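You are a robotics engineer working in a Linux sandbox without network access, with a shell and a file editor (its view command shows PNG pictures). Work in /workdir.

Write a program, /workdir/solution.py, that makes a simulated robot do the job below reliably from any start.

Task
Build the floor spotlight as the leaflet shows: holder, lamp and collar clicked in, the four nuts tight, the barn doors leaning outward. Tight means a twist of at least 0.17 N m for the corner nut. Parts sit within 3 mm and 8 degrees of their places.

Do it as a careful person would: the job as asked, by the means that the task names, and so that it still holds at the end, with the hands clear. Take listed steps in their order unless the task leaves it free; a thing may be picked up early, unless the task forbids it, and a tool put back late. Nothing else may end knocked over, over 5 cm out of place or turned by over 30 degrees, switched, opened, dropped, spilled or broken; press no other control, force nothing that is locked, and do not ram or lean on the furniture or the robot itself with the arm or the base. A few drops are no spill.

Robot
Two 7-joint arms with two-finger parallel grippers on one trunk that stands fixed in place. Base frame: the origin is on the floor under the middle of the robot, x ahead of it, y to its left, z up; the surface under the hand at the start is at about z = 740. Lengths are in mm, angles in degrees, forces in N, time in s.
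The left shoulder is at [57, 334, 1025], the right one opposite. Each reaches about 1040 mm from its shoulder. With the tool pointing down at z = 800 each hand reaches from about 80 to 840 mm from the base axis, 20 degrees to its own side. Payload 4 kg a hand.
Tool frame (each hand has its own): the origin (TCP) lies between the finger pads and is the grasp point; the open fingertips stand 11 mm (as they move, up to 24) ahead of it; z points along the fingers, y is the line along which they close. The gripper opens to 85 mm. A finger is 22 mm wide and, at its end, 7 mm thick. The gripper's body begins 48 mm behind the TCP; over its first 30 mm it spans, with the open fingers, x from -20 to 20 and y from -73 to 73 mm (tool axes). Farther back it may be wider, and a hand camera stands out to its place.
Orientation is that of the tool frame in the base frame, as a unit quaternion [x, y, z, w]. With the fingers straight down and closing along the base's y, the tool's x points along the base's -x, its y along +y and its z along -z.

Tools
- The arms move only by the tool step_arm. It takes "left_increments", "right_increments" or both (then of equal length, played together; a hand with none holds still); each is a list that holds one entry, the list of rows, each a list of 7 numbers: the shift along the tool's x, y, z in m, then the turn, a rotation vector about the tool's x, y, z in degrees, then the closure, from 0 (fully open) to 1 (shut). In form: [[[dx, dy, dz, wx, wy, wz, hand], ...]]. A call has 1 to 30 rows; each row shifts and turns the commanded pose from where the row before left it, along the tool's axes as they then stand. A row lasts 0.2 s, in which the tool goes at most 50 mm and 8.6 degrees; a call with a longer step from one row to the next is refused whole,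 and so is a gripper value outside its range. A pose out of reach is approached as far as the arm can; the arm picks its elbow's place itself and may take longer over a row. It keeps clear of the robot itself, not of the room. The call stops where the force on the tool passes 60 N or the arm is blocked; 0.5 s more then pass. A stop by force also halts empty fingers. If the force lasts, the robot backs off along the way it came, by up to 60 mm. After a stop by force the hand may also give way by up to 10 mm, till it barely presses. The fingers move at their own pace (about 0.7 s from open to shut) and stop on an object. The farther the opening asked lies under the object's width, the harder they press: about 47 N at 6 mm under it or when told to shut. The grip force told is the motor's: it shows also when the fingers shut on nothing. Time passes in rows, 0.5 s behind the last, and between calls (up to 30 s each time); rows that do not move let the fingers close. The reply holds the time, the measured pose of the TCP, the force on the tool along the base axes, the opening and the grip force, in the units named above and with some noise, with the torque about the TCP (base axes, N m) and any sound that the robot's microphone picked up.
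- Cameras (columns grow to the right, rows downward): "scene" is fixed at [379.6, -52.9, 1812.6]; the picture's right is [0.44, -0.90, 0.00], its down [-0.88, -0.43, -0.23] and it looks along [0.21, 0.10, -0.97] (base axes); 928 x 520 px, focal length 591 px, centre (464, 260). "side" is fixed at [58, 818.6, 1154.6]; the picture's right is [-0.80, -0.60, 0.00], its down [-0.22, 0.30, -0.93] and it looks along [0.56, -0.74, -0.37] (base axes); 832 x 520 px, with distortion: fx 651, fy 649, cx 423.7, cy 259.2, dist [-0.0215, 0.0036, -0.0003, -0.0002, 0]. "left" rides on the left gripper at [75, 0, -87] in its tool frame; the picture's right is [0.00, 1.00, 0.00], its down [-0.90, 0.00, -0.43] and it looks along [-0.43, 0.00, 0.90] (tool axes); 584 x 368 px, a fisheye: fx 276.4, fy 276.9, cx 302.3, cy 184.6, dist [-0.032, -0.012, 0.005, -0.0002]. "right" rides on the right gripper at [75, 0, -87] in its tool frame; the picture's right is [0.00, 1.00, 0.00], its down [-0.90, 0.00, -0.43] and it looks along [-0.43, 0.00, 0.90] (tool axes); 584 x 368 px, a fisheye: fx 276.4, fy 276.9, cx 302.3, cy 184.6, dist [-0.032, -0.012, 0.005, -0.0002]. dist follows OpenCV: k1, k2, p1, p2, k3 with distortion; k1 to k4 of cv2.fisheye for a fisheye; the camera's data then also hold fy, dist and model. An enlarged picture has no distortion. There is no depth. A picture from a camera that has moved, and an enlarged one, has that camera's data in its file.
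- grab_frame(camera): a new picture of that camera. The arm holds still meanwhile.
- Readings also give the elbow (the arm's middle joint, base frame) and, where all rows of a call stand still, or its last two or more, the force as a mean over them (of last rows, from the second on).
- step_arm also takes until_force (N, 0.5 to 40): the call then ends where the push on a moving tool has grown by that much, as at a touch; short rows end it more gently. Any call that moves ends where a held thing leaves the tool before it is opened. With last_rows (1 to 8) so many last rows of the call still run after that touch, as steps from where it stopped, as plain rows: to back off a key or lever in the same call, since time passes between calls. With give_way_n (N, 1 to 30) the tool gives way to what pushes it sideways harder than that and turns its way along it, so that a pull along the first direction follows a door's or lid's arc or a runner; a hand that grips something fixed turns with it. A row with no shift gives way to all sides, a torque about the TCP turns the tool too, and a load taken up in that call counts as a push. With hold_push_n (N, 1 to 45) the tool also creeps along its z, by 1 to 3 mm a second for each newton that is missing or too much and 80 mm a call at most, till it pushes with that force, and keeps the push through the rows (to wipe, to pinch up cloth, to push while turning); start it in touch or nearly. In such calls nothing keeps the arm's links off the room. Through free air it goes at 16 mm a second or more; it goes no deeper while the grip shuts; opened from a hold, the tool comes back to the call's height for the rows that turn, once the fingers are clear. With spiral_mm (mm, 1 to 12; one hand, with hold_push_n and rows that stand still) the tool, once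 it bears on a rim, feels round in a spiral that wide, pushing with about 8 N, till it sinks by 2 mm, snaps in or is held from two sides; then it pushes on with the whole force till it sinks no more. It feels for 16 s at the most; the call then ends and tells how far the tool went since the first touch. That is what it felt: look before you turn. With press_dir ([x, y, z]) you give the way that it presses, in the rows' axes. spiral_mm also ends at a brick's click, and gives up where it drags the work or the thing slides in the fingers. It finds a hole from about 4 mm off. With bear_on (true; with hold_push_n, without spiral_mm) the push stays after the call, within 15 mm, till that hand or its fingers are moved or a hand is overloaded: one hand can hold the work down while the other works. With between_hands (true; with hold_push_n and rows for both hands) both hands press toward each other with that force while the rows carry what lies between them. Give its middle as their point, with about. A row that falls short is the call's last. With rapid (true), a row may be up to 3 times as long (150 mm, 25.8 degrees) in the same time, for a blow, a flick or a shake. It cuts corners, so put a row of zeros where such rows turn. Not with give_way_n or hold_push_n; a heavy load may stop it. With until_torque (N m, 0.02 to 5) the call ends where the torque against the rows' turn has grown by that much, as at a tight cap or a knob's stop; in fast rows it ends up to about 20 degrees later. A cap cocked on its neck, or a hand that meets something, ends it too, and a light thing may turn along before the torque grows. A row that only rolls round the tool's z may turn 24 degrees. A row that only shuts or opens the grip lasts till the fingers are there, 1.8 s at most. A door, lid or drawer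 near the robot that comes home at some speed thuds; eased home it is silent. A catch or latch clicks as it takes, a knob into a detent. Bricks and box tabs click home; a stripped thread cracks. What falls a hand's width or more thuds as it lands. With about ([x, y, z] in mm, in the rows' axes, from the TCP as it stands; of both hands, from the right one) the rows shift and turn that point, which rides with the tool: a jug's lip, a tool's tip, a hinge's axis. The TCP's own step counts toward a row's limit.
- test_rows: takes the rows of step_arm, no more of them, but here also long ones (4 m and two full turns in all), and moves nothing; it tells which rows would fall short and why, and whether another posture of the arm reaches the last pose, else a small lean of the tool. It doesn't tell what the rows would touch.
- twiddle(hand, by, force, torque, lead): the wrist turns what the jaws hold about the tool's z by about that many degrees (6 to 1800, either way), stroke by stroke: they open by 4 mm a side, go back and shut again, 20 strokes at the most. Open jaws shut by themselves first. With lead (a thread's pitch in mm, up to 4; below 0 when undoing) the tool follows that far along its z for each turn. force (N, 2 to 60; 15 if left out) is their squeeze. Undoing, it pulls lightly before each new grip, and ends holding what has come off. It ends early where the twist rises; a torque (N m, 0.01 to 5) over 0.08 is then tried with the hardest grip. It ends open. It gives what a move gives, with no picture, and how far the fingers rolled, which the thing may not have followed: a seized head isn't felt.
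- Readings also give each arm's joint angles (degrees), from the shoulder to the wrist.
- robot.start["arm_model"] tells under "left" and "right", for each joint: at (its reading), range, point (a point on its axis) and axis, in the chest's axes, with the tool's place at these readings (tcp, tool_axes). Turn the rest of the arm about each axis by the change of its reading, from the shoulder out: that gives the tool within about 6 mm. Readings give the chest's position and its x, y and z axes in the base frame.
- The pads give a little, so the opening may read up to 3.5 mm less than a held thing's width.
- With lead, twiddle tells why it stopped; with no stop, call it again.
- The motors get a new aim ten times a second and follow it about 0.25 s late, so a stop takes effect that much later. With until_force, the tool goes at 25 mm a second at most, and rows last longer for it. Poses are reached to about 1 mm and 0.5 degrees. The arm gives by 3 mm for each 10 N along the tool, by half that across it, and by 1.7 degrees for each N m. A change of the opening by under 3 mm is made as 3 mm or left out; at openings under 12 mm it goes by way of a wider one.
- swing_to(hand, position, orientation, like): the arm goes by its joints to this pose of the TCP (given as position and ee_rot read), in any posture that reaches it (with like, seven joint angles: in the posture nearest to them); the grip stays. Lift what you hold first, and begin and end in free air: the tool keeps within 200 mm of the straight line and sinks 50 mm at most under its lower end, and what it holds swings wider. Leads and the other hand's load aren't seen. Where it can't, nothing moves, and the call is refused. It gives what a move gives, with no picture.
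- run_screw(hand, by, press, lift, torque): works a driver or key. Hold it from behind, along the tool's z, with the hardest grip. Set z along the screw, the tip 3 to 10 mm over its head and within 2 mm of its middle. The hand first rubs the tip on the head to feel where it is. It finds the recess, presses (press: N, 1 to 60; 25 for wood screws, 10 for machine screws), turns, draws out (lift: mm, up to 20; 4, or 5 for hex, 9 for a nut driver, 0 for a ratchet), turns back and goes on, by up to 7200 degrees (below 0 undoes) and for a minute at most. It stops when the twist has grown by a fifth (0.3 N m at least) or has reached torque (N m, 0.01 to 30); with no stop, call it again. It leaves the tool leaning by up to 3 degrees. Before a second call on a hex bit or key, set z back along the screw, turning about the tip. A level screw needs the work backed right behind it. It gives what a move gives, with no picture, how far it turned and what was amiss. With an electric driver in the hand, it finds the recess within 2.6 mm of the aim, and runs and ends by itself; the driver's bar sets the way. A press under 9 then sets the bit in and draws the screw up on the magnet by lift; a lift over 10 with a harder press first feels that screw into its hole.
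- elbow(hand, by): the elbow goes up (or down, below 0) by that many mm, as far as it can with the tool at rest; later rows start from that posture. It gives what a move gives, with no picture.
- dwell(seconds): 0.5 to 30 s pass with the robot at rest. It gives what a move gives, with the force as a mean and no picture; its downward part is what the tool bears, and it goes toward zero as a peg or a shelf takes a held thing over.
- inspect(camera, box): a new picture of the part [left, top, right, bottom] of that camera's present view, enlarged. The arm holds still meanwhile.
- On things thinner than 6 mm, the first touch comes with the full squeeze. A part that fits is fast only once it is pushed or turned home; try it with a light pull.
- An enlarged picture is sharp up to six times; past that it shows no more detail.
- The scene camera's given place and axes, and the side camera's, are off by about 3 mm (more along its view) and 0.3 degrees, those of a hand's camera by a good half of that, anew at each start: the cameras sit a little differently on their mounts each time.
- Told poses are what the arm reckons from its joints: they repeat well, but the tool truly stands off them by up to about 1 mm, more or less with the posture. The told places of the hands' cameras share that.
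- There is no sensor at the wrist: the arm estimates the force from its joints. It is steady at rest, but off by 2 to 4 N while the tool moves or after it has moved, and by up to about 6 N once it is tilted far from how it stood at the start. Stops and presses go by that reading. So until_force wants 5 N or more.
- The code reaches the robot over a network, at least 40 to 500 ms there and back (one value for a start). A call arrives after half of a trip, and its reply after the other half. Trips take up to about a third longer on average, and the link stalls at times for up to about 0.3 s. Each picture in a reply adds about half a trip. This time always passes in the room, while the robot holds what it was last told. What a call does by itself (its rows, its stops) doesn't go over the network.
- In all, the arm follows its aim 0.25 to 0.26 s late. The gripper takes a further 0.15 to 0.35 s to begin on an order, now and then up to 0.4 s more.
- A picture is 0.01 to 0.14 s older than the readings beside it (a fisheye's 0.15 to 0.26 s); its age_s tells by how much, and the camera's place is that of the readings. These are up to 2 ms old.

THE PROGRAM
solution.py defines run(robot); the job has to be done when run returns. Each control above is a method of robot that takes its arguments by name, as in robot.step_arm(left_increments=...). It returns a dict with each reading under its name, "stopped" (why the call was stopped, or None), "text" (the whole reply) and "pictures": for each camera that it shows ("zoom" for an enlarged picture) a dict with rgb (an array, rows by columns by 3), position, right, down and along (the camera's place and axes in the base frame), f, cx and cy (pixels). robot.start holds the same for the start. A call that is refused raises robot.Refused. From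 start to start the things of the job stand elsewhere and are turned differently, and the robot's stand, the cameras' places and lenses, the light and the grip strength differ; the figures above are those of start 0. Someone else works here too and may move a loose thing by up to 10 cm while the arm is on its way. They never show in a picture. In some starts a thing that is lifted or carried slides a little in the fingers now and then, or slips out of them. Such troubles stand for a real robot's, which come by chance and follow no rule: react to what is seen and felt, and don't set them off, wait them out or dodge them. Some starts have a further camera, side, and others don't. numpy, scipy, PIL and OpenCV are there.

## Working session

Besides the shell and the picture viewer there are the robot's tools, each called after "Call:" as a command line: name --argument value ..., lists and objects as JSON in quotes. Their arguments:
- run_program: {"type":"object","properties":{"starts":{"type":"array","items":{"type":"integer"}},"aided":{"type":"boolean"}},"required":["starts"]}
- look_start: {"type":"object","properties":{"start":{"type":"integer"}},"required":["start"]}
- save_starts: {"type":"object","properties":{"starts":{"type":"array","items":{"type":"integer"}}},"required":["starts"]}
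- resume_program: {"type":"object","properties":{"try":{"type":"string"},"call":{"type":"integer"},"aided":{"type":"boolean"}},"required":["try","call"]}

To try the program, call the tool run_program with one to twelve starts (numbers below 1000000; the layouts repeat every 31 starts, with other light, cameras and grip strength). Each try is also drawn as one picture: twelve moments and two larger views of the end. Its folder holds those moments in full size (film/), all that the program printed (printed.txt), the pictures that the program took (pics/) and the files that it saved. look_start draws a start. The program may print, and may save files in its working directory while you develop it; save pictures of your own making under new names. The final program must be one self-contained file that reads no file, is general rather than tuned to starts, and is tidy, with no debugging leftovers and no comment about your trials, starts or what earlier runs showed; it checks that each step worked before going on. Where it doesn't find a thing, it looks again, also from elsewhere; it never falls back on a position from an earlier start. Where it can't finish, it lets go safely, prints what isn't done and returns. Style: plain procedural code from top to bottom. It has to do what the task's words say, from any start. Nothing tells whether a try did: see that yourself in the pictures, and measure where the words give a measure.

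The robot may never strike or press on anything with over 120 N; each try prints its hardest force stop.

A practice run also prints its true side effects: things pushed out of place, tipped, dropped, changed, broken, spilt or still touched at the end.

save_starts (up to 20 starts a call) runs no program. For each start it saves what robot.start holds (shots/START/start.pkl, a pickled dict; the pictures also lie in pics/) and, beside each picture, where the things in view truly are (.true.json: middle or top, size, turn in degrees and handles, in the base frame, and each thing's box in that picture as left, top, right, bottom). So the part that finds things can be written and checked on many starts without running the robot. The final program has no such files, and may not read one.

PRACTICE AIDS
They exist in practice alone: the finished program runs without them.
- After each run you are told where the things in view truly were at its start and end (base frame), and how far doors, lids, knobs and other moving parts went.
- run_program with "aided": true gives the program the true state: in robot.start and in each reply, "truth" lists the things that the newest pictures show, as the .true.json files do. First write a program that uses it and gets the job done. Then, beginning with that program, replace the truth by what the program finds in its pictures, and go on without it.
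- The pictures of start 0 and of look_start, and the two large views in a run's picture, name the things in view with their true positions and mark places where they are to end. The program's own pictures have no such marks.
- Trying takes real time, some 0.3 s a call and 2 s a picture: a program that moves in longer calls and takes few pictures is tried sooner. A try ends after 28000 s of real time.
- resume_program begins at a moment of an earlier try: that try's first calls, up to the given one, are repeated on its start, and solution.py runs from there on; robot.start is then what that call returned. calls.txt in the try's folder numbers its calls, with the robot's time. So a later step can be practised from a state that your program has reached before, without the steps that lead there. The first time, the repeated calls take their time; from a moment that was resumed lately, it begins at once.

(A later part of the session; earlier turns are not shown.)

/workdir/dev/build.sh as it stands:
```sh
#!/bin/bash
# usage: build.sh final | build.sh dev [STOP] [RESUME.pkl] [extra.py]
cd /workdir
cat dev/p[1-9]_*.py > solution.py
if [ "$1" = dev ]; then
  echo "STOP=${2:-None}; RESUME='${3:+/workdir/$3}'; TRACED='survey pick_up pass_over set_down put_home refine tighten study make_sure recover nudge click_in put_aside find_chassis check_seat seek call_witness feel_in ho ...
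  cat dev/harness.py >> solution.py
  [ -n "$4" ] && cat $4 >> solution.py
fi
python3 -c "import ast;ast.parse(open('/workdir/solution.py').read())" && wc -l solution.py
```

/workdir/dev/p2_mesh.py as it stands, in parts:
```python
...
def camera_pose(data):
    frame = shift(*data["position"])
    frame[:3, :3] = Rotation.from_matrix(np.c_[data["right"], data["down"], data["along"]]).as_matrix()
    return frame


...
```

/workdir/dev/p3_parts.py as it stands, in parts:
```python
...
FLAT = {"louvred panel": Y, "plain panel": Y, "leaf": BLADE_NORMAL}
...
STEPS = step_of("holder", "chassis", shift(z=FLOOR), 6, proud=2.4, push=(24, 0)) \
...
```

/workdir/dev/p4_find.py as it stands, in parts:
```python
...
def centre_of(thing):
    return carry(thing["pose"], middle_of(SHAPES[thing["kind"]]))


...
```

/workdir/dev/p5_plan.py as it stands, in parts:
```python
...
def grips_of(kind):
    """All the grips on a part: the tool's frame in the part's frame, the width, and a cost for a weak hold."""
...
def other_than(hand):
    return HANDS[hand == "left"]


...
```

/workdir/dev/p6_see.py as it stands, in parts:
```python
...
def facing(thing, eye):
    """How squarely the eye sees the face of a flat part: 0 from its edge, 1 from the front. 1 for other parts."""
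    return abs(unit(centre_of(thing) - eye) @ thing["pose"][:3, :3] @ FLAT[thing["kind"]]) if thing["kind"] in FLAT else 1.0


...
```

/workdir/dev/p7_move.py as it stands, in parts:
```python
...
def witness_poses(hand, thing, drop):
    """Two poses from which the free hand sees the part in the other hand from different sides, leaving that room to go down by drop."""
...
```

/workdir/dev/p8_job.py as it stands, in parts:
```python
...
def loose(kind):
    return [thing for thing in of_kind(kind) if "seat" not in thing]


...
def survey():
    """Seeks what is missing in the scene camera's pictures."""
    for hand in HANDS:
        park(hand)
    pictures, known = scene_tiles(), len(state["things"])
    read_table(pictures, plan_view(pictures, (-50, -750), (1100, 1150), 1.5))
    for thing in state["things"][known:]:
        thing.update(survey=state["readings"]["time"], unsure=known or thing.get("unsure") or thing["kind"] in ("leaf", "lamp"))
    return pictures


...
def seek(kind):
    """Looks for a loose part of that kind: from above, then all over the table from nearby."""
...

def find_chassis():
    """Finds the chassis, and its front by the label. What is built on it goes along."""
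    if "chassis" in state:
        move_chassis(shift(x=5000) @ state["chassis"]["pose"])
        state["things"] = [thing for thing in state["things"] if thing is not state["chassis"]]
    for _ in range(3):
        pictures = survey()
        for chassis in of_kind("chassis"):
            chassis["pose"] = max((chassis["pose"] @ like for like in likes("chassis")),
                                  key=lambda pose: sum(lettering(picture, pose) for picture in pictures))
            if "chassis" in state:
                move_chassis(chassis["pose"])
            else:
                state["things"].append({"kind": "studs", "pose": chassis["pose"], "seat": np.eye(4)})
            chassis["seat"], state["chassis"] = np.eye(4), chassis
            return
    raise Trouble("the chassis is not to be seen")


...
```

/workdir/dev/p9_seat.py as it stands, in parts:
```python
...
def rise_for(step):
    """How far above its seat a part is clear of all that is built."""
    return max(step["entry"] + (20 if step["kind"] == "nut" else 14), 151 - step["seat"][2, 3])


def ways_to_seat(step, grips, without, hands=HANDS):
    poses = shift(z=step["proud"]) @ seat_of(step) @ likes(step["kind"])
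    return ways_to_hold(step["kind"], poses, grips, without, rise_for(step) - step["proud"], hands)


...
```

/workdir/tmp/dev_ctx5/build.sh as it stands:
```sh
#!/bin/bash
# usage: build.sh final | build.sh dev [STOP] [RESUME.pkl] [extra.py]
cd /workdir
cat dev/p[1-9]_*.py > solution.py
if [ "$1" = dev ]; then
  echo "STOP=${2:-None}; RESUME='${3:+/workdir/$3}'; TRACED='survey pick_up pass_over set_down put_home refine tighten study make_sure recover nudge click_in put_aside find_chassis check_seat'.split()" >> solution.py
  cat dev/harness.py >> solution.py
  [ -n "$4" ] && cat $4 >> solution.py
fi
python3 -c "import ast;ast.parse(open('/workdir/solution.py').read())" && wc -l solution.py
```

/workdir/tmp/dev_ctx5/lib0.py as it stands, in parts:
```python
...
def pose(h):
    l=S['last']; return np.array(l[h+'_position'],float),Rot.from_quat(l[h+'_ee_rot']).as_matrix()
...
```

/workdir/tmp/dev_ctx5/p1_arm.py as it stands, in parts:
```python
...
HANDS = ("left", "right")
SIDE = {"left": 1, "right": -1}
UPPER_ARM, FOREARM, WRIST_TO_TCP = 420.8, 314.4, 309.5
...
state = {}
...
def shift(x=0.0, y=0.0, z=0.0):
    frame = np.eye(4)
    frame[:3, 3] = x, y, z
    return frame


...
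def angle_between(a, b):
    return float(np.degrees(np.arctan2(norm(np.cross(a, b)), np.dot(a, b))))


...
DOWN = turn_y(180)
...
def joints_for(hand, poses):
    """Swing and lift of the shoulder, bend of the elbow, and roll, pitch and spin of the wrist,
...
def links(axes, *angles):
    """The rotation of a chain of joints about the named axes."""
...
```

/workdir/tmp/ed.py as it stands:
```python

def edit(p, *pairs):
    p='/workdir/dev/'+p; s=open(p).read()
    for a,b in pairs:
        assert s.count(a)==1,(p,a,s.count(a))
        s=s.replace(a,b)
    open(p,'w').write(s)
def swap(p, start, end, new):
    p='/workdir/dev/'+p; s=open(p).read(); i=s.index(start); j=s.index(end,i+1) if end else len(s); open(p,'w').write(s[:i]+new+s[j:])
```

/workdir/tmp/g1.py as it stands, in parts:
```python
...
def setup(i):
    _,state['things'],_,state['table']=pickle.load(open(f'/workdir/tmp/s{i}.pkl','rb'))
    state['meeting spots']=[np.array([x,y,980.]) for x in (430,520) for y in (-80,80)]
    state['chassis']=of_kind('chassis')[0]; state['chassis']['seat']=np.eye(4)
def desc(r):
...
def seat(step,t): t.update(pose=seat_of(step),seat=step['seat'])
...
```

```bash
cd /workdir; export OMP_NUM_THREADS=1 OPENBLAS_NUM_THREADS=1; python3 - <<'E'
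exec(open('tmp/ed.py').read())
edit('p9_seat.py',('''    find_chassis()
    seek()
''','''    find_chassis()
'''))
edit('p8_job.py',('unsure=known or','unsure=known > 0 or'))
E
cat > tmp/g5.py <<'E'
__name__='x'; exec(open('/workdir/tmp/g1.py').read())
M=camera_pose({'position':[75,0,-87],'right':[0,1,0],'down':[-.9,0,-.43],'along':[-.43,0,.9]}); state['lenses']={h:{'mount':M} for h in HANDS}; state['readings']={}
def fake(hand,pose,w):
    sw,li=np.radians(joints_for(hand,pose)[:2])
    state['readings'].update({hand+'_position':pose[:3,3],hand+'_ee_rot':Rotation.from_matrix(pose[:3,:3]).as_quat(),hand+'_grip_width':w,hand+'_elbow':state['shoulder'][hand]+UPPER_ARM*links('ZY',sw,li)[:,2]})
for i in map(int,sys.argv[1:]):
    setup(i); out=[]; t0=time.time()
    state['things'].append({'kind':'studs','pose':state['chassis']['pose'],'seat':np.eye(4)})
    for step in STEPS:
        k=step['kind']
        if not loose(k): continue
        t=loose(k)[0]
        if k in FLAT:
            w=ways_to_seat(step,grips_of(k),[t])[0]; h=w['hand']; o=other_than(h)
            t['pose']=shift(z=rise_for(step))@w['pose']; T=t['pose']@w['grip']['frame']; fake(h,T,3); fake(o,shift(197,706*SIDE[o],960)@DOWN,85)
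            P=witness_poses(o,t,rise_for(step)); E=[(p@M)[:3,3] for p in P]
            out.append('%s%.0f:'%(h[0],angle_between(T[:3,2],-Z))+('%.0f/%.1f'%(angle_between(E[0]-centre_of(t),E[1]-centre_of(t)),min(facing(t,e) for e in E)) if P else 'NONE'))
        seat(step,t)
    print(i,state['chassis']['pose'][:2,3].round(),' '.join(out),int(time.time()-t0),flush=True)
E
sed -i "s/    state\['chassis'\]=of_kind('chassis')\[0\]; state\['chassis'\]\['seat'\]=np.eye(4)/&; state['things'].append({'kind':'studs','pose':state['chassis']['pose'],'seat':np.eye(4)})/" tmp/g1.py; sed -i "/'kind':'studs'/d" tmp/g5.py
python3 tmp/g5.py 0; (python3 tmp/g5.py $(seq 1 2 30) > tmp/a.txt &  python3 tmp/g5.py $(seq 2 2 30) > tmp/b.txt; wait); sort -n tmp/a.txt tmp/b.txt
```

```text
{'holder': 176, 'reflector': 154, 'ring': 154, 'lens': 154, 'nut': 176, 'lamp': 478, 'louvred panel': 186, 'plain panel': 186, 'mount': 22, 'collar': 148, 'filter': 176, 'leaf': 1130} 3.9415407180786133
0 [631. 108.] l0:23/0.3 l0:31/0.7 l0:31/0.5 l0:31/0.5 l25:35/0.2 r24:36/0.8 l38:53/0.6 l24:36/0.8 3
1 [547. -49.] l0:27/0.5 r0:23/0.4 l0:31/0.5 l0:28/0.6 l24:33/0.8 r24:36/0.8 r25:65/0.5 l24:40/0.8 3
2 [625.  72.] l0:39/0.6 l0:28/0.8 l0:51/0.4 l8:31/0.4 l24:40/0.8 l24:27/0.5 r24:29/0.9 l50:46/0.4 3
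3 [514. 356.] l0:31/0.7 l0:31/0.7 l0:25/0.5 l0:25/0.5 l24:46/0.6 l24:36/0.8 l25:32/0.5 l24:62/0.4 2
4 [527. 261.] l0:31/0.6 l0:31/0.6 l0:37/0.5 l0:37/0.5 l24:48/0.4 l24:25/0.4 l24:49/0.7 l24:40/0.8 3
5 [713.  23.] l30:31/0.7 l8:43/0.7 l8:37/0.6 r17:31/0.7 l63:39/0.5 l24:36/0.8 l24:52/0.4 r25:36/0.8 3
6 [617. 129.] l0:27/0.4 l0:43/0.5 l0:39/0.7 l0:39/0.7 l24:33/0.5 l24:21/0.4 r50:36/0.5 l24:40/0.8 3
7 [595. -31.] r0:29/0.8 l0:28/0.9 r0:97/0.5 l0:43/0.3 r24:40/0.8 l38:65/0.5 l24:35/0.8 l24:27/0.4 3
8 [699. 117.] l8:37/0.5 l0:37/0.5 l17:39/0.5 l0:31/0.7 r29:36/0.8 l50:46/0.5 l24:36/0.8 l24:24/0.4 2
9 [569. 183.] l0:64/0.4 l0:31/0.6 l0:31/0.7 l0:37/0.7 l24:29/0.4 l24:46/0.5 l30:41/0.4 l25:31/0.9 3
10 [610. 158.] l0:29/0.8 l0:39/0.5 l0:31/0.7 l0:51/0.4 l24:46/0.6 l50:46/0.5 l24:31/0.8 l24:33/0.4 3
11 [567. -61.] r0:29/0.8 l0:31/0.6 r0:17/0.6 l0:27/0.4 r24:33/0.9 r38:63/0.5 l24:33/0.7 l24:33/0.7 3
12 [623. 112.] l0:39/0.7 l0:39/0.7 l0:86/0.4 l0:27/0.5 l24:28/0.5 r50:47/0.4 l24:40/0.8 l24:33/0.6 3
13 [596. 255.] l0:64/0.4 l0:39/0.5 l0:39/0.6 l0:39/0.7 l24:30/0.5 l24:46/0.6 l63:33/0.7 l24:31/0.9 3
14 [621.   0.] l0:28/0.9 r0:28/0.7 l0:43/0.2 l8:27/0.5 l24:40/0.8 l24:27/0.4 r24:40/0.8 l38:56/0.6 3
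15 [549.  35.] l0:27/0.3 l0:64/0.3 l0:29/0.8 l0:29/0.8 l24:27/0.5 r24:40/0.8 l29:56/0.5 l24:35/0.8 2
16 [442. 467.] l0:28/0.6 l8:37/0.4 l8:31/0.6 l0:39/0.5 l24:31/0.5 l24:31/0.8 l29:28/0.3 l24:28/0.5 2
17 [631. 177.] l0:31/0.8 l0:43/0.6 l0:39/0.5 l0:39/0.5 l50:46/0.6 l24:40/0.8 l24:27/0.4 l25:46/0.6 3
18 [639. -31.] l0:64/0.5 r8:43/0.8 r0:29/0.8 l8:30/0.8 l24:24/0.5 r24:29/0.9 r50:40/0.8 l25:36/0.8 3
19 [690. -80.] r0:43/0.6 r30:31/0.4 r8:39/0.6 r8:31/0.7 l24:27/0.3 r24:40/0.8 l75:53/0.6 l24:40/0.8 3
20 [620. -95.] r0:29/0.7 r0:35/0.8 r0:31/0.8 r0:27/0.6 r24:29/0.9 r29:49/0.8 l25:36/0.8 l24:33/0.7 2
21 [701. -87.] r8:39/0.6 r8:31/0.7 r30:31/0.4 r0:43/0.6 r24:40/0.8 l83:53/0.6 l24:36/0.8 l24:27/0.4 3
22 [663. -73.] r0:55/0.6 r8:43/0.8 r0:37/0.5 r8:30/0.7 l24:33/0.5 r24:40/0.8 r50:40/0.8 l25:40/0.8 3
23 [566.   4.] l0:31/0.7 l0:31/0.5 l0:28/0.5 l0:28/0.5 l24:33/0.9 r24:29/0.9 r26:40/0.6 l24:40/0.8 3
24 [675. -50.] r0:43/0.7 r17:39/0.4 r0:37/0.6 l8:30/0.8 l25:27/0.5 r24:36/0.8 r63:40/0.8 l24:40/0.8 3
25 [582. -38.] l0:31/0.8 r0:39/0.7 l0:43/0.2 r0:64/0.4 l24:29/0.9 r24:35/0.7 r24:40/0.8 l38:28/0.4 3
26 [619. 142.] l0:30/0.5 l0:31/0.5 l0:39/0.8 l0:39/0.8 l24:29/0.9 l24:29/0.4 r29:36/0.5 l25:46/0.8 2
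27 [493. 208.] l0:51/0.3 l0:31/0.7 l0:28/0.9 l0:39/0.5 l25:35/0.4 l24:32/0.5 l24:44/0.7 l24:40/0.8 2
28 [605.  35.] l0:27/0.4 l8:43/0.5 l0:28/0.8 l0:39/0.7 l24:27/0.6 r24:36/0.8 r50:27/0.5 l24:40/0.8 3
29 [ 575. -121.] r0:27/0.7 l0:24/0.8 r0:43/0.4 l0:45/0.3 r24:40/0.8 r38:46/0.5 l24:29/0.9 r24:27/0.5 3
30 [600. 258.] l0:37/0.7 l0:31/0.5 l0:31/0.6 l0:31/0.6 l24:31/0.9 l24:52/0.4 l24:46/0.5 l38:46/0.4 2
```

```bash
cd /workdir; cat > tmp/x_a.py <<'E'
ONLY={8:[0,1,2,4],19:[8,14,18],10:[8,9],21:[4,6,5],24:[8,14,18,17],5:[8,9],0:[8,13,14,15],9:[8,14,17,18]}
MOST=3; LIMIT=800
E
dev/build.sh dev "" "" tmp/x_a.py
```

```text
2165 solution.py
```

Call:
run_program --starts '[8,19,10,21,24,5,0,9]' --aided true

```text
start 8: the program ran to its end; ended at 384 s after 259 calls; force stops 0; side effects: sp holder is still touched; picture: runs/026_start8/film.png
truly, at the start (base frame, mm): spotlight chassis middle [702.0, 119.0, 806.0], turned -161.0 degrees; reflector middle [688.0, 491.0, 755.0], turned -43.0 degrees; spill ring middle [867.0, 322.0, 750.0], turned 66.0 degrees; louvred panel middle [508.0, 253.0, 786.0], turned -86.0 degrees; plain panel middle [549.0, 256.0, 786.0], turned -86.0 degrees; louvred panel middle [591.0, 259.0, 786.0], turned -86.0 degrees; plain panel middle [633.0, 262.0, 786.0], turned -86.0 degrees; lens mount middle [715.0, -129.0, 755.0], turned -170.0 degrees; stepped lens middle [493.0, 65.0, 749.0], turned -14.0 degrees; amber filter middle [548.0, -37.0, 752.0], turned -59.0 degrees; barn door leaf middle [543.0, 439.0, 744.0], turned 13.0 degrees; barn door leaf middle [478.0, 154.0, 744.0], turned -78.0 degrees; barn door leaf middle [584.0, 514.0, 744.0], turned -162.0 degrees; barn door leaf middle [697.0,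 376.0, 744.0], turned 123.0 degrees; lamp holder middle [565.0, 138.0, 752.0], turned 130.0 degrees; lamp capsule middle [581.0, 391.0, 753.0], turned 5.0 degrees
truly, at the end (base frame, mm): spotlight chassis middle [702.0, 119.0, 806.0], turned -161.0 degrees; reflector middle [688.0, 491.0, 755.0], turned -43.0 degrees; spill ring middle [867.0, 322.0, 750.0], turned 66.0 degrees; louvred panel middle [508.0, 253.0, 786.0], turned -86.0 degrees; plain panel middle [549.0, 256.0, 786.0], turned -86.0 degrees; louvred panel middle [591.0, 259.0, 786.0], turned -86.0 degrees; plain panel middle [633.0, 262.0, 786.0], turned -86.0 degrees; lens mount middle [715.0, -129.0, 755.0], turned -170.0 degrees; stepped lens middle [493.0, 65.0, 749.0], turned -14.0 degrees; amber filter middle [548.0, -37.0, 752.0], turned -59.0 degrees; barn door leaf middle [543.0, 439.0, 744.0], turned 13.0 degrees; barn door leaf middle [478.0, 154.0, 744.0], turned -78.0 degrees; barn door leaf middle [584.0, 514.0, 744.0], turned -162.0 degrees; barn door leaf middle [697.0, 376.0, 744.0], turned 123.0 degrees; lamp holder middle [703.0, 118.0, 903.0], turned 180.0 degrees; lamp capsule middle [581.0, 391.0, 753.0], turned 5.0 degrees
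holder: the holder will not go in
holder: the holder will not go in
holder: the holder will not go in
holder: the holder will not go in
calls 259 sim 384 real 725 cpu 19 steps 16

start 19: the program ran to its end; ended at 422 s after 228 calls; force stops 0; side effects: none; picture: runs/026_start19/film.png
truly, at the start (base frame, mm): spotlight chassis middle [685.0, -76.0, 806.0], turned -91.0 degrees; reflector middle [737.0, 227.0, 755.0], turned -65.0 degrees; spill ring middle [628.0, 299.0, 750.0], turned 6.0 degrees; louvred panel middle [579.0, 117.0, 786.0], turned -91.0 degrees; plain panel middle [621.0, 116.0, 786.0], turned -91.0 degrees; louvred panel middle [663.0, 116.0, 786.0], turned -91.0 degrees; plain panel middle [705.0, 115.0, 786.0], turned -91.0 degrees; lens mount middle [701.0, -273.0, 754.0], turned 105.0 degrees; stepped lens middle [537.0, -191.0, 749.0], turned -112.0 degrees; amber filter middle [548.0, -455.0, 752.0], turned -118.0 degrees; barn door leaf middle [829.0, 201.0, 744.0], turned -124.0 degrees; barn door leaf middle [555.0, 7.0, 744.0], turned -20.0 degrees; barn door leaf middle [752.0, 317.0, 744.0], turned 28.0 degrees; barn door leaf middle [517.0, 162.0, 746.0], turned 121.0 degrees; lamp holder middle [813.0, -8.0, 752.0], turned 16.0 degrees; lamp capsule middle [940.0, 175.0, 747.0], turned -39.0 degrees
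truly, at the end (base frame, mm): spotlight chassis middle [685.0, -76.0, 806.0], turned -91.0 degrees; reflector middle [737.0, 227.0, 755.0], turned -65.0 degrees; spill ring middle [628.0, 299.0, 750.0], turned 6.0 degrees; louvred panel middle [579.0, 117.0, 786.0], turned -91.0 degrees; plain panel middle [621.0, 116.0, 786.0], turned -91.0 degrees; louvred panel middle [663.0, 116.0, 786.0], turned -91.0 degrees; plain panel middle [705.0, 115.0, 786.0], turned -91.0 degrees; lens mount middle [686.0, -75.0, 861.0], turned -91.0 degrees; stepped lens middle [537.0, -191.0, 749.0], turned -112.0 degrees; amber filter middle [548.0, -455.0, 752.0], turned -118.0 degrees; barn door leaf middle [829.0, 201.0, 744.0], turned -124.0 degrees; barn door leaf middle [555.0, 7.0, 744.0], turned -20.0 degrees; barn door leaf middle [640.0, -75.0, 901.0], turned 89.0 degrees; barn door leaf middle [517.0, 162.0, 746.0], turned 121.0 degrees; lamp holder middle [813.0, -8.0, 752.0], turned 16.0 degrees; lamp capsule middle [940.0, 175.0, 747.0], turned -39.0 degrees
mount: the mount has slipped
mount: the mount is not where it was
mount: there is no way to take a mount to its seat
The spotlight is built.
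calls 228 sim 422 real 558 cpu 31 steps 20

start 10: the program ran to its end; ended at 356 s after 171 calls; force stops 0; side effects: none; picture: runs/026_start10/film.png
truly, at the start (base frame, mm): spotlight chassis middle [611.0, 157.0, 806.0], turned -177.0 degrees; reflector middle [834.0, 411.0, 755.0], turned 22.0 degrees; spill ring middle [422.0, 350.0, 750.0], turned -116.0 degrees; louvred panel middle [489.0, 316.0, 786.0], turned -87.0 degrees; plain panel middle [531.0, 318.0, 786.0], turned -87.0 degrees; louvred panel middle [573.0, 320.0, 786.0], turned -87.0 degrees; plain panel middle [615.0, 323.0, 786.0], turned -87.0 degrees; lens mount middle [745.0, -64.0, 754.0], turned 29.0 degrees; stepped lens middle [794.0, -266.0, 749.0], turned -123.0 degrees; amber filter middle [555.0, -223.0, 752.0], turned 141.0 degrees; barn door leaf middle [666.0, 336.0, 746.0], turned 85.0 degrees; barn door leaf middle [757.0, 583.0, 744.0], turned 1.0 degrees; barn door leaf middle [432.0, 217.0, 744.0], turned -54.0 degrees; barn door leaf middle [549.0, 608.0, 744.0], turned 2.0 degrees; lamp holder middle [738.0, 512.0, 752.0], turned -56.0 degrees; lamp capsule middle [794.0, 267.0, 747.0], turned -172.0 degrees
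truly, at the end (base frame, mm): spotlight chassis middle [611.0, 157.0, 806.0], turned -177.0 degrees; reflector middle [834.0, 411.0, 755.0], turned 22.0 degrees; spill ring middle [422.0, 350.0, 750.0], turned -116.0 degrees; louvred panel middle [489.0, 316.0, 786.0], turned -87.0 degrees; plain panel middle [531.0, 318.0, 786.0], turned -87.0 degrees; louvred panel middle [573.0, 320.0, 786.0], turned -87.0 degrees; plain panel middle [615.0, 323.0, 786.0], turned -87.0 degrees; lens mount middle [612.0, 157.0, 861.0], turned 3.0 degrees; stepped lens middle [794.0, -266.0, 749.0], turned -123.0 degrees; amber filter middle [555.0, -223.0, 752.0], turned 141.0 degrees; barn door leaf middle [666.0, 336.0, 746.0], turned 85.0 degrees; barn door leaf middle [757.0, 583.0, 744.0], turned 1.0 degrees; barn door leaf middle [432.0, 217.0, 744.0], turned -54.0 degrees; barn door leaf middle [549.0, 608.0, 744.0], turned 2.0 degrees; lamp holder middle [738.0, 512.0, 752.0], turned -56.0 degrees; lamp capsule middle [794.0, 267.0, 747.0], turned -172.0 degrees
nut: the nut is not where it was
The spotlight is built.
calls 171 sim 355 real 523 cpu 22 steps 20

start 21: the program ran to its end; ended at 239 s after 150 calls; force stops 0; side effects: none; picture: runs/026_start21/film.png
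truly, at the start (base frame, mm): spotlight chassis middle [698.0, -89.0, 806.0], turned 179.0 degrees; reflector middle [634.0, 402.0, 755.0], turned -145.0 degrees; spill ring middle [672.0, 219.0, 750.0], turned 92.0 degrees; louvred panel middle [501.0, 95.0, 786.0], turned -92.0 degrees; plain panel middle [542.0, 93.0, 786.0], turned -92.0 degrees; louvred panel middle [584.0, 91.0, 786.0], turned -92.0 degrees; plain panel middle [626.0, 89.0, 786.0], turned -92.0 degrees; lens mount middle [724.0, -313.0, 753.0], turned 71.0 degrees; stepped lens middle [435.0, -280.0, 749.0], turned -25.0 degrees; amber filter middle [552.0, -125.0, 752.0], turned -171.0 degrees; barn door leaf middle [444.0, 119.0, 744.0], turned -8.0 degrees; barn door leaf middle [780.0, 130.0, 751.0], turned -155.0 degrees; barn door leaf middle [515.0, -16.0, 744.0], turned 81.0 degrees; barn door leaf middle [525.0, 336.0, 744.0], turned 81.0 degrees; lamp holder middle [877.0, 308.0, 752.0], turned 71.0 degrees; lamp capsule middle [817.0, 222.0, 747.0], turned -153.0 degrees
truly, at the end (base frame, mm): spotlight chassis middle [698.0, -89.0, 806.0], turned 179.0 degrees; reflector middle [634.0, 402.0, 755.0], turned -145.0 degrees; spill ring middle [672.0, 219.0, 750.0], turned 92.0 degrees; louvred panel middle [696.0, -134.0, 814.0], turned 179.0 degrees; plain panel middle [542.0, 92.0, 786.0], turned -92.0 degrees; louvred panel middle [698.0, -44.0, 814.0], turned 179.0 degrees; plain panel middle [743.0, -90.0, 814.0], turned -91.0 degrees; lens mount middle [724.0, -313.0, 753.0], turned 71.0 degrees; stepped lens middle [435.0, -280.0, 749.0], turned -25.0 degrees; amber filter middle [552.0, -125.0, 752.0], turned -171.0 degrees; barn door leaf middle [444.0, 119.0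, 744.0], turned -8.0 degrees; barn door leaf middle [780.0, 130.0, 751.0], turned -155.0 degrees; barn door leaf middle [515.0, -16.0, 744.0], turned 81.0 degrees; barn door leaf middle [525.0, 336.0, 744.0], turned 81.0 degrees; lamp holder middle [877.0, 308.0, 752.0], turned 71.0 degrees; lamp capsule middle [817.0, 222.0, 747.0], turned -153.0 degrees
The spotlight is built.
calls 150 sim 239 real 375 cpu 20 steps 20

start 24: the program ran to its end; ended at 387 s after 258 calls; force stops 0; side effects: sp plate is still touched; picture: runs/026_start24/film.png
truly, at the start (base frame, mm): spotlight chassis middle [669.0, -45.0, 806.0], turned -100.0 degrees; reflector middle [559.0, 335.0, 755.0], turned 162.0 degrees; spill ring middle [755.0, 260.0, 750.0], turned -96.0 degrees; louvred panel middle [572.0, 130.0, 786.0], turned -99.0 degrees; plain panel middle [613.0, 124.0, 786.0], turned -99.0 degrees; louvred panel middle [655.0, 117.0, 786.0], turned -99.0 degrees; plain panel middle [696.0, 111.0, 786.0], turned -99.0 degrees; lens mount middle [687.0, -267.0, 755.0], turned -22.0 degrees; stepped lens middle [506.0, -23.0, 749.0], turned 93.0 degrees; amber filter middle [547.0, -484.0, 752.0], turned -100.0 degrees; barn door leaf middle [663.0, 294.0, 744.0], turned -139.0 degrees; barn door leaf middle [810.0, -44.0, 744.0], turned 16.0 degrees; barn door leaf middle [944.0, 257.0, 744.0], turned 175.0 degrees; barn door leaf middle [837.0, 366.0, 744.0], turned -72.0 degrees; lamp holder middle [735.0, 372.0, 752.0], turned -50.0 degrees; lamp capsule middle [511.0, 54.0, 747.0], turned 99.0 degrees
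truly, at the end (base frame, mm): spotlight chassis middle [669.0, -45.0, 806.0], turned -100.0 degrees; reflector middle [559.0, 335.0, 755.0], turned 162.0 degrees; spill ring middle [755.0, 260.0, 750.0], turned -96.0 degrees; louvred panel middle [572.0, 130.0, 786.0], turned -99.0 degrees; plain panel middle [613.0, 124.0, 786.0], turned -99.0 degrees; louvred panel middle [655.0, 117.0, 786.0], turned -99.0 degrees; plain panel middle [696.0, 111.0, 786.0], turned -99.0 degrees; lens mount middle [674.0, -49.0, 899.0], turned 81.0 degrees; stepped lens middle [506.0, -23.0, 749.0], turned 93.0 degrees; amber filter middle [547.0, -484.0, 752.0], turned -100.0 degrees; barn door leaf middle [663.0, 294.0, 744.0], turned -139.0 degrees; barn door leaf middle [810.0, -44.0, 744.0], turned 16.0 degrees; barn door leaf middle [944.0, 257.0, 744.0], turned 175.0 degrees; barn door leaf middle [837.0, 366.0, 744.0], turned -72.0 degrees; lamp holder middle [735.0, 372.0, 752.0], turned -50.0 degrees; lamp capsule middle [511.0, 54.0, 747.0], turned 99.0 degrees
mount: the mount will not go in
mount: the mount will not go in
mount: the mount will not go in
mount: the mount will not go in
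calls 258 sim 387 real 612 cpu 14 steps 16

start 5: the program ran to its end; ended at 474 s after 242 calls; force stops 0; side effects: none; picture: runs/026_start5/film.png
truly, at the start (base frame, mm): spotlight chassis middle [709.0, 21.0, 806.0], turned -82.0 degrees; reflector middle [777.0, 330.0, 755.0], turned -168.0 degrees; spill ring middle [1016.0, 340.0, 750.0], turned -137.0 degrees; louvred panel middle [584.0, 202.0, 786.0], turned -90.0 degrees; plain panel middle [626.0, 202.0, 786.0], turned -90.0 degrees; louvred panel middle [668.0, 201.0, 786.0], turned -90.0 degrees; plain panel middle [710.0, 201.0, 786.0], turned -90.0 degrees; lens mount middle [785.0, -265.0, 751.0], turned 106.0 degrees; stepped lens middle [677.0, -148.0, 749.0], turned 177.0 degrees; amber filter middle [585.0, -120.0, 752.0], turned 180.0 degrees; barn door leaf middle [599.0, 363.0, 752.0], turned 103.0 degrees; barn door leaf middle [532.0, 235.0, 747.0], turned 97.0 degrees; barn door leaf middle [755.0, 474.0, 744.0], turned 1.0 degrees; barn door leaf middle [708.0, 369.0, 743.0], turned -72.0 degrees; lamp holder middle [884.0, 141.0, 752.0], turned 9.0 degrees; lamp capsule middle [633.0, 438.0, 747.0], turned 155.0 degrees
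truly, at the end (base frame, mm): spotlight chassis middle [712.0, 39.0, 806.0], turned -94.0 degrees; reflector middle [777.0, 330.0, 755.0], turned -168.0 degrees; spill ring middle [1016.0, 340.0, 750.0], turned -137.0 degrees; louvred panel middle [584.0, 202.0, 786.0], turned -90.0 degrees; plain panel middle [626.0, 202.0, 786.0], turned -90.0 degrees; louvred panel middle [668.0, 201.0, 786.0], turned -90.0 degrees; plain panel middle [710.0, 201.0, 786.0], turned -90.0 degrees; lens mount middle [711.0, 38.0, 861.0], turned 86.0 degrees; stepped lens middle [677.0, -148.0, 749.0], turned 177.0 degrees; amber filter middle [585.0, -120.0, 752.0], turned 180.0 degrees; barn door leaf middle [599.0, 363.0, 752.0], turned 103.0 degrees; barn door leaf middle [532.0, 235.0, 747.0], turned 97.0 degrees; barn door leaf middle [755.0, 474.0, 744.0], turned 1.0 degrees; barn door leaf middle [708.0, 369.0, 743.0], turned -72.0 degrees; lamp holder middle [884.0, 141.0, 752.0], turned 9.0 degrees; lamp capsule middle [633.0, 438.0, 747.0], turned 155.0 degrees
nut: the nut is not tight
nut: the nut is not tight
calls 242 sim 474 real 821 cpu 21 steps 19

start 0: the program ran to its end; ended at 473 s after 287 calls; force stops 0; side effects: none; picture: runs/026_start0/film.png
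truly, at the start (base frame, mm): spotlight chassis middle [624.0, 108.0, 806.0], turned -72.0 degrees; reflector middle [621.0, 503.0, 755.0], turned 59.0 degrees; spill ring middle [886.0, 372.0, 750.0], turned 56.0 degrees; louvred panel middle [473.0, 249.0, 786.0], turned -77.0 degrees; plain panel middle [514.0, 259.0, 786.0], turned -77.0 degrees; louvred panel middle [555.0, 269.0, 786.0], turned -77.0 degrees; plain panel middle [596.0, 278.0, 786.0], turned -77.0 degrees; lens mount middle [743.0, -72.0, 755.0], turned -77.0 degrees; stepped lens middle [799.0, 79.0, 749.0], turned 167.0 degrees; amber filter middle [658.0, -283.0, 752.0], turned -155.0 degrees; barn door leaf middle [437.0, 162.0, 744.0], turned -72.0 degrees; barn door leaf middle [733.0, 290.0, 744.0], turned 31.0 degrees; barn door leaf middle [499.0, 63.0, 744.0], turned -175.0 degrees; barn door leaf middle [493.0, 487.0, 744.0], turned 9.0 degrees; lamp holder middle [421.0, 254.0, 752.0], turned -21.0 degrees; lamp capsule middle [747.0, 174.0, 747.0], turned 23.0 degrees
truly, at the end (base frame, mm): spotlight chassis middle [624.0, 108.0, 806.0], turned -72.0 degrees; reflector middle [621.0, 503.0, 755.0], turned 59.0 degrees; spill ring middle [886.0, 372.0, 750.0], turned 56.0 degrees; louvred panel middle [473.0, 249.0, 786.0], turned -77.0 degrees; plain panel middle [514.0, 259.0, 786.0], turned -77.0 degrees; louvred panel middle [555.0, 269.0, 786.0], turned -77.0 degrees; plain panel middle [596.0, 278.0, 786.0], turned -77.0 degrees; lens mount middle [624.0, 108.0, 861.0], turned -72.0 degrees; stepped lens middle [624.0, 107.0, 870.0], turned -131.0 degrees; amber filter middle [624.0, 107.0, 892.0], turned -72.0 degrees; barn door leaf middle [437.0, 162.0, 744.0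], turned -72.0 degrees; barn door leaf middle [733.0, 290.0, 744.0], turned 31.0 degrees; barn door leaf middle [499.0, 63.0, 744.0], turned -175.0 degrees; barn door leaf middle [493.0, 487.0, 744.0], turned 9.0 degrees; lamp holder middle [421.0, 254.0, 752.0], turned -21.0 degrees; lamp capsule middle [747.0, 174.0, 747.0], turned 23.0 degrees
mount: the mount will not go in
mount: the mount will not go in
The spotlight is built.
calls 287 sim 473 real 677 cpu 18 steps 20

start 9: the program ran to its end; ended at 484 s after 259 calls; force stops 0; side effects: none; picture: runs/026_start9/film.png
truly, at the start (base frame, mm): spotlight chassis middle [572.0, 193.0, 806.0], turned 105.0 degrees; reflector middle [618.0, 589.0, 755.0], turned 7.0 degrees; spill ring middle [527.0, 584.0, 750.0], turned -51.0 degrees; louvred panel middle [427.0, 342.0, 786.0], turned -84.0 degrees; plain panel middle [469.0, 346.0, 786.0], turned -84.0 degrees; louvred panel middle [511.0, 350.0, 786.0], turned -84.0 degrees; plain panel middle [552.0, 354.0, 786.0], turned -84.0 degrees; lens mount middle [689.0, -35.0, 753.0], turned 147.0 degrees; stepped lens middle [386.0, 201.0, 749.0], turned 16.0 degrees; amber filter middle [458.0, -10.0, 752.0], turned 34.0 degrees; barn door leaf middle [399.0, 493.0, 755.0], turned -175.0 degrees; barn door leaf middle [431.0, 593.0, 744.0], turned 84.0 degrees; barn door leaf middle [329.0, 380.0, 744.0], turned 2.0 degrees; barn door leaf middle [470.0, 483.0, 759.0], turned -87.0 degrees; lamp holder middle [583.0, 445.0, 752.0], turned -60.0 degrees; lamp capsule middle [447.0, 244.0, 747.0], turned -149.0 degrees
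truly, at the end (base frame, mm): spotlight chassis middle [572.0, 193.0, 806.0], turned 105.0 degrees; reflector middle [618.0, 589.0, 755.0], turned 7.0 degrees; spill ring middle [527.0, 584.0, 750.0], turned -51.0 degrees; louvred panel middle [427.0, 342.0, 786.0], turned -84.0 degrees; plain panel middle [469.0, 346.0, 786.0], turned -84.0 degrees; louvred panel middle [511.0, 350.0, 786.0], turned -84.0 degrees; plain panel middle [552.0, 354.0, 786.0], turned -84.0 degrees; lens mount middle [571.0, 193.0, 861.0], turned -165.0 degrees; stepped lens middle [386.0, 201.0, 749.0], turned 16.0 degrees; amber filter middle [458.0, -10.0, 752.0], turned 34.0 degrees; barn door leaf middle [616.0, 204.0, 901.0], turned -75.0 degrees; barn door leaf middle [582.0, 148.0, 901.0], turned -165.0 degrees; barn door leaf middle [329.0, 380.0, 744.0], turned 2.0 degrees; barn door leaf middle [470.0, 483.0, 759.0], turned -87.0 degrees; lamp holder middle [583.0, 445.0, 752.0], turned -60.0 degrees; lamp capsule middle [447.0, 244.0, 747.0], turned -149.0 degrees
The spotlight is built.
calls 259 sim 484 real 661 cpu 57 steps 20
```

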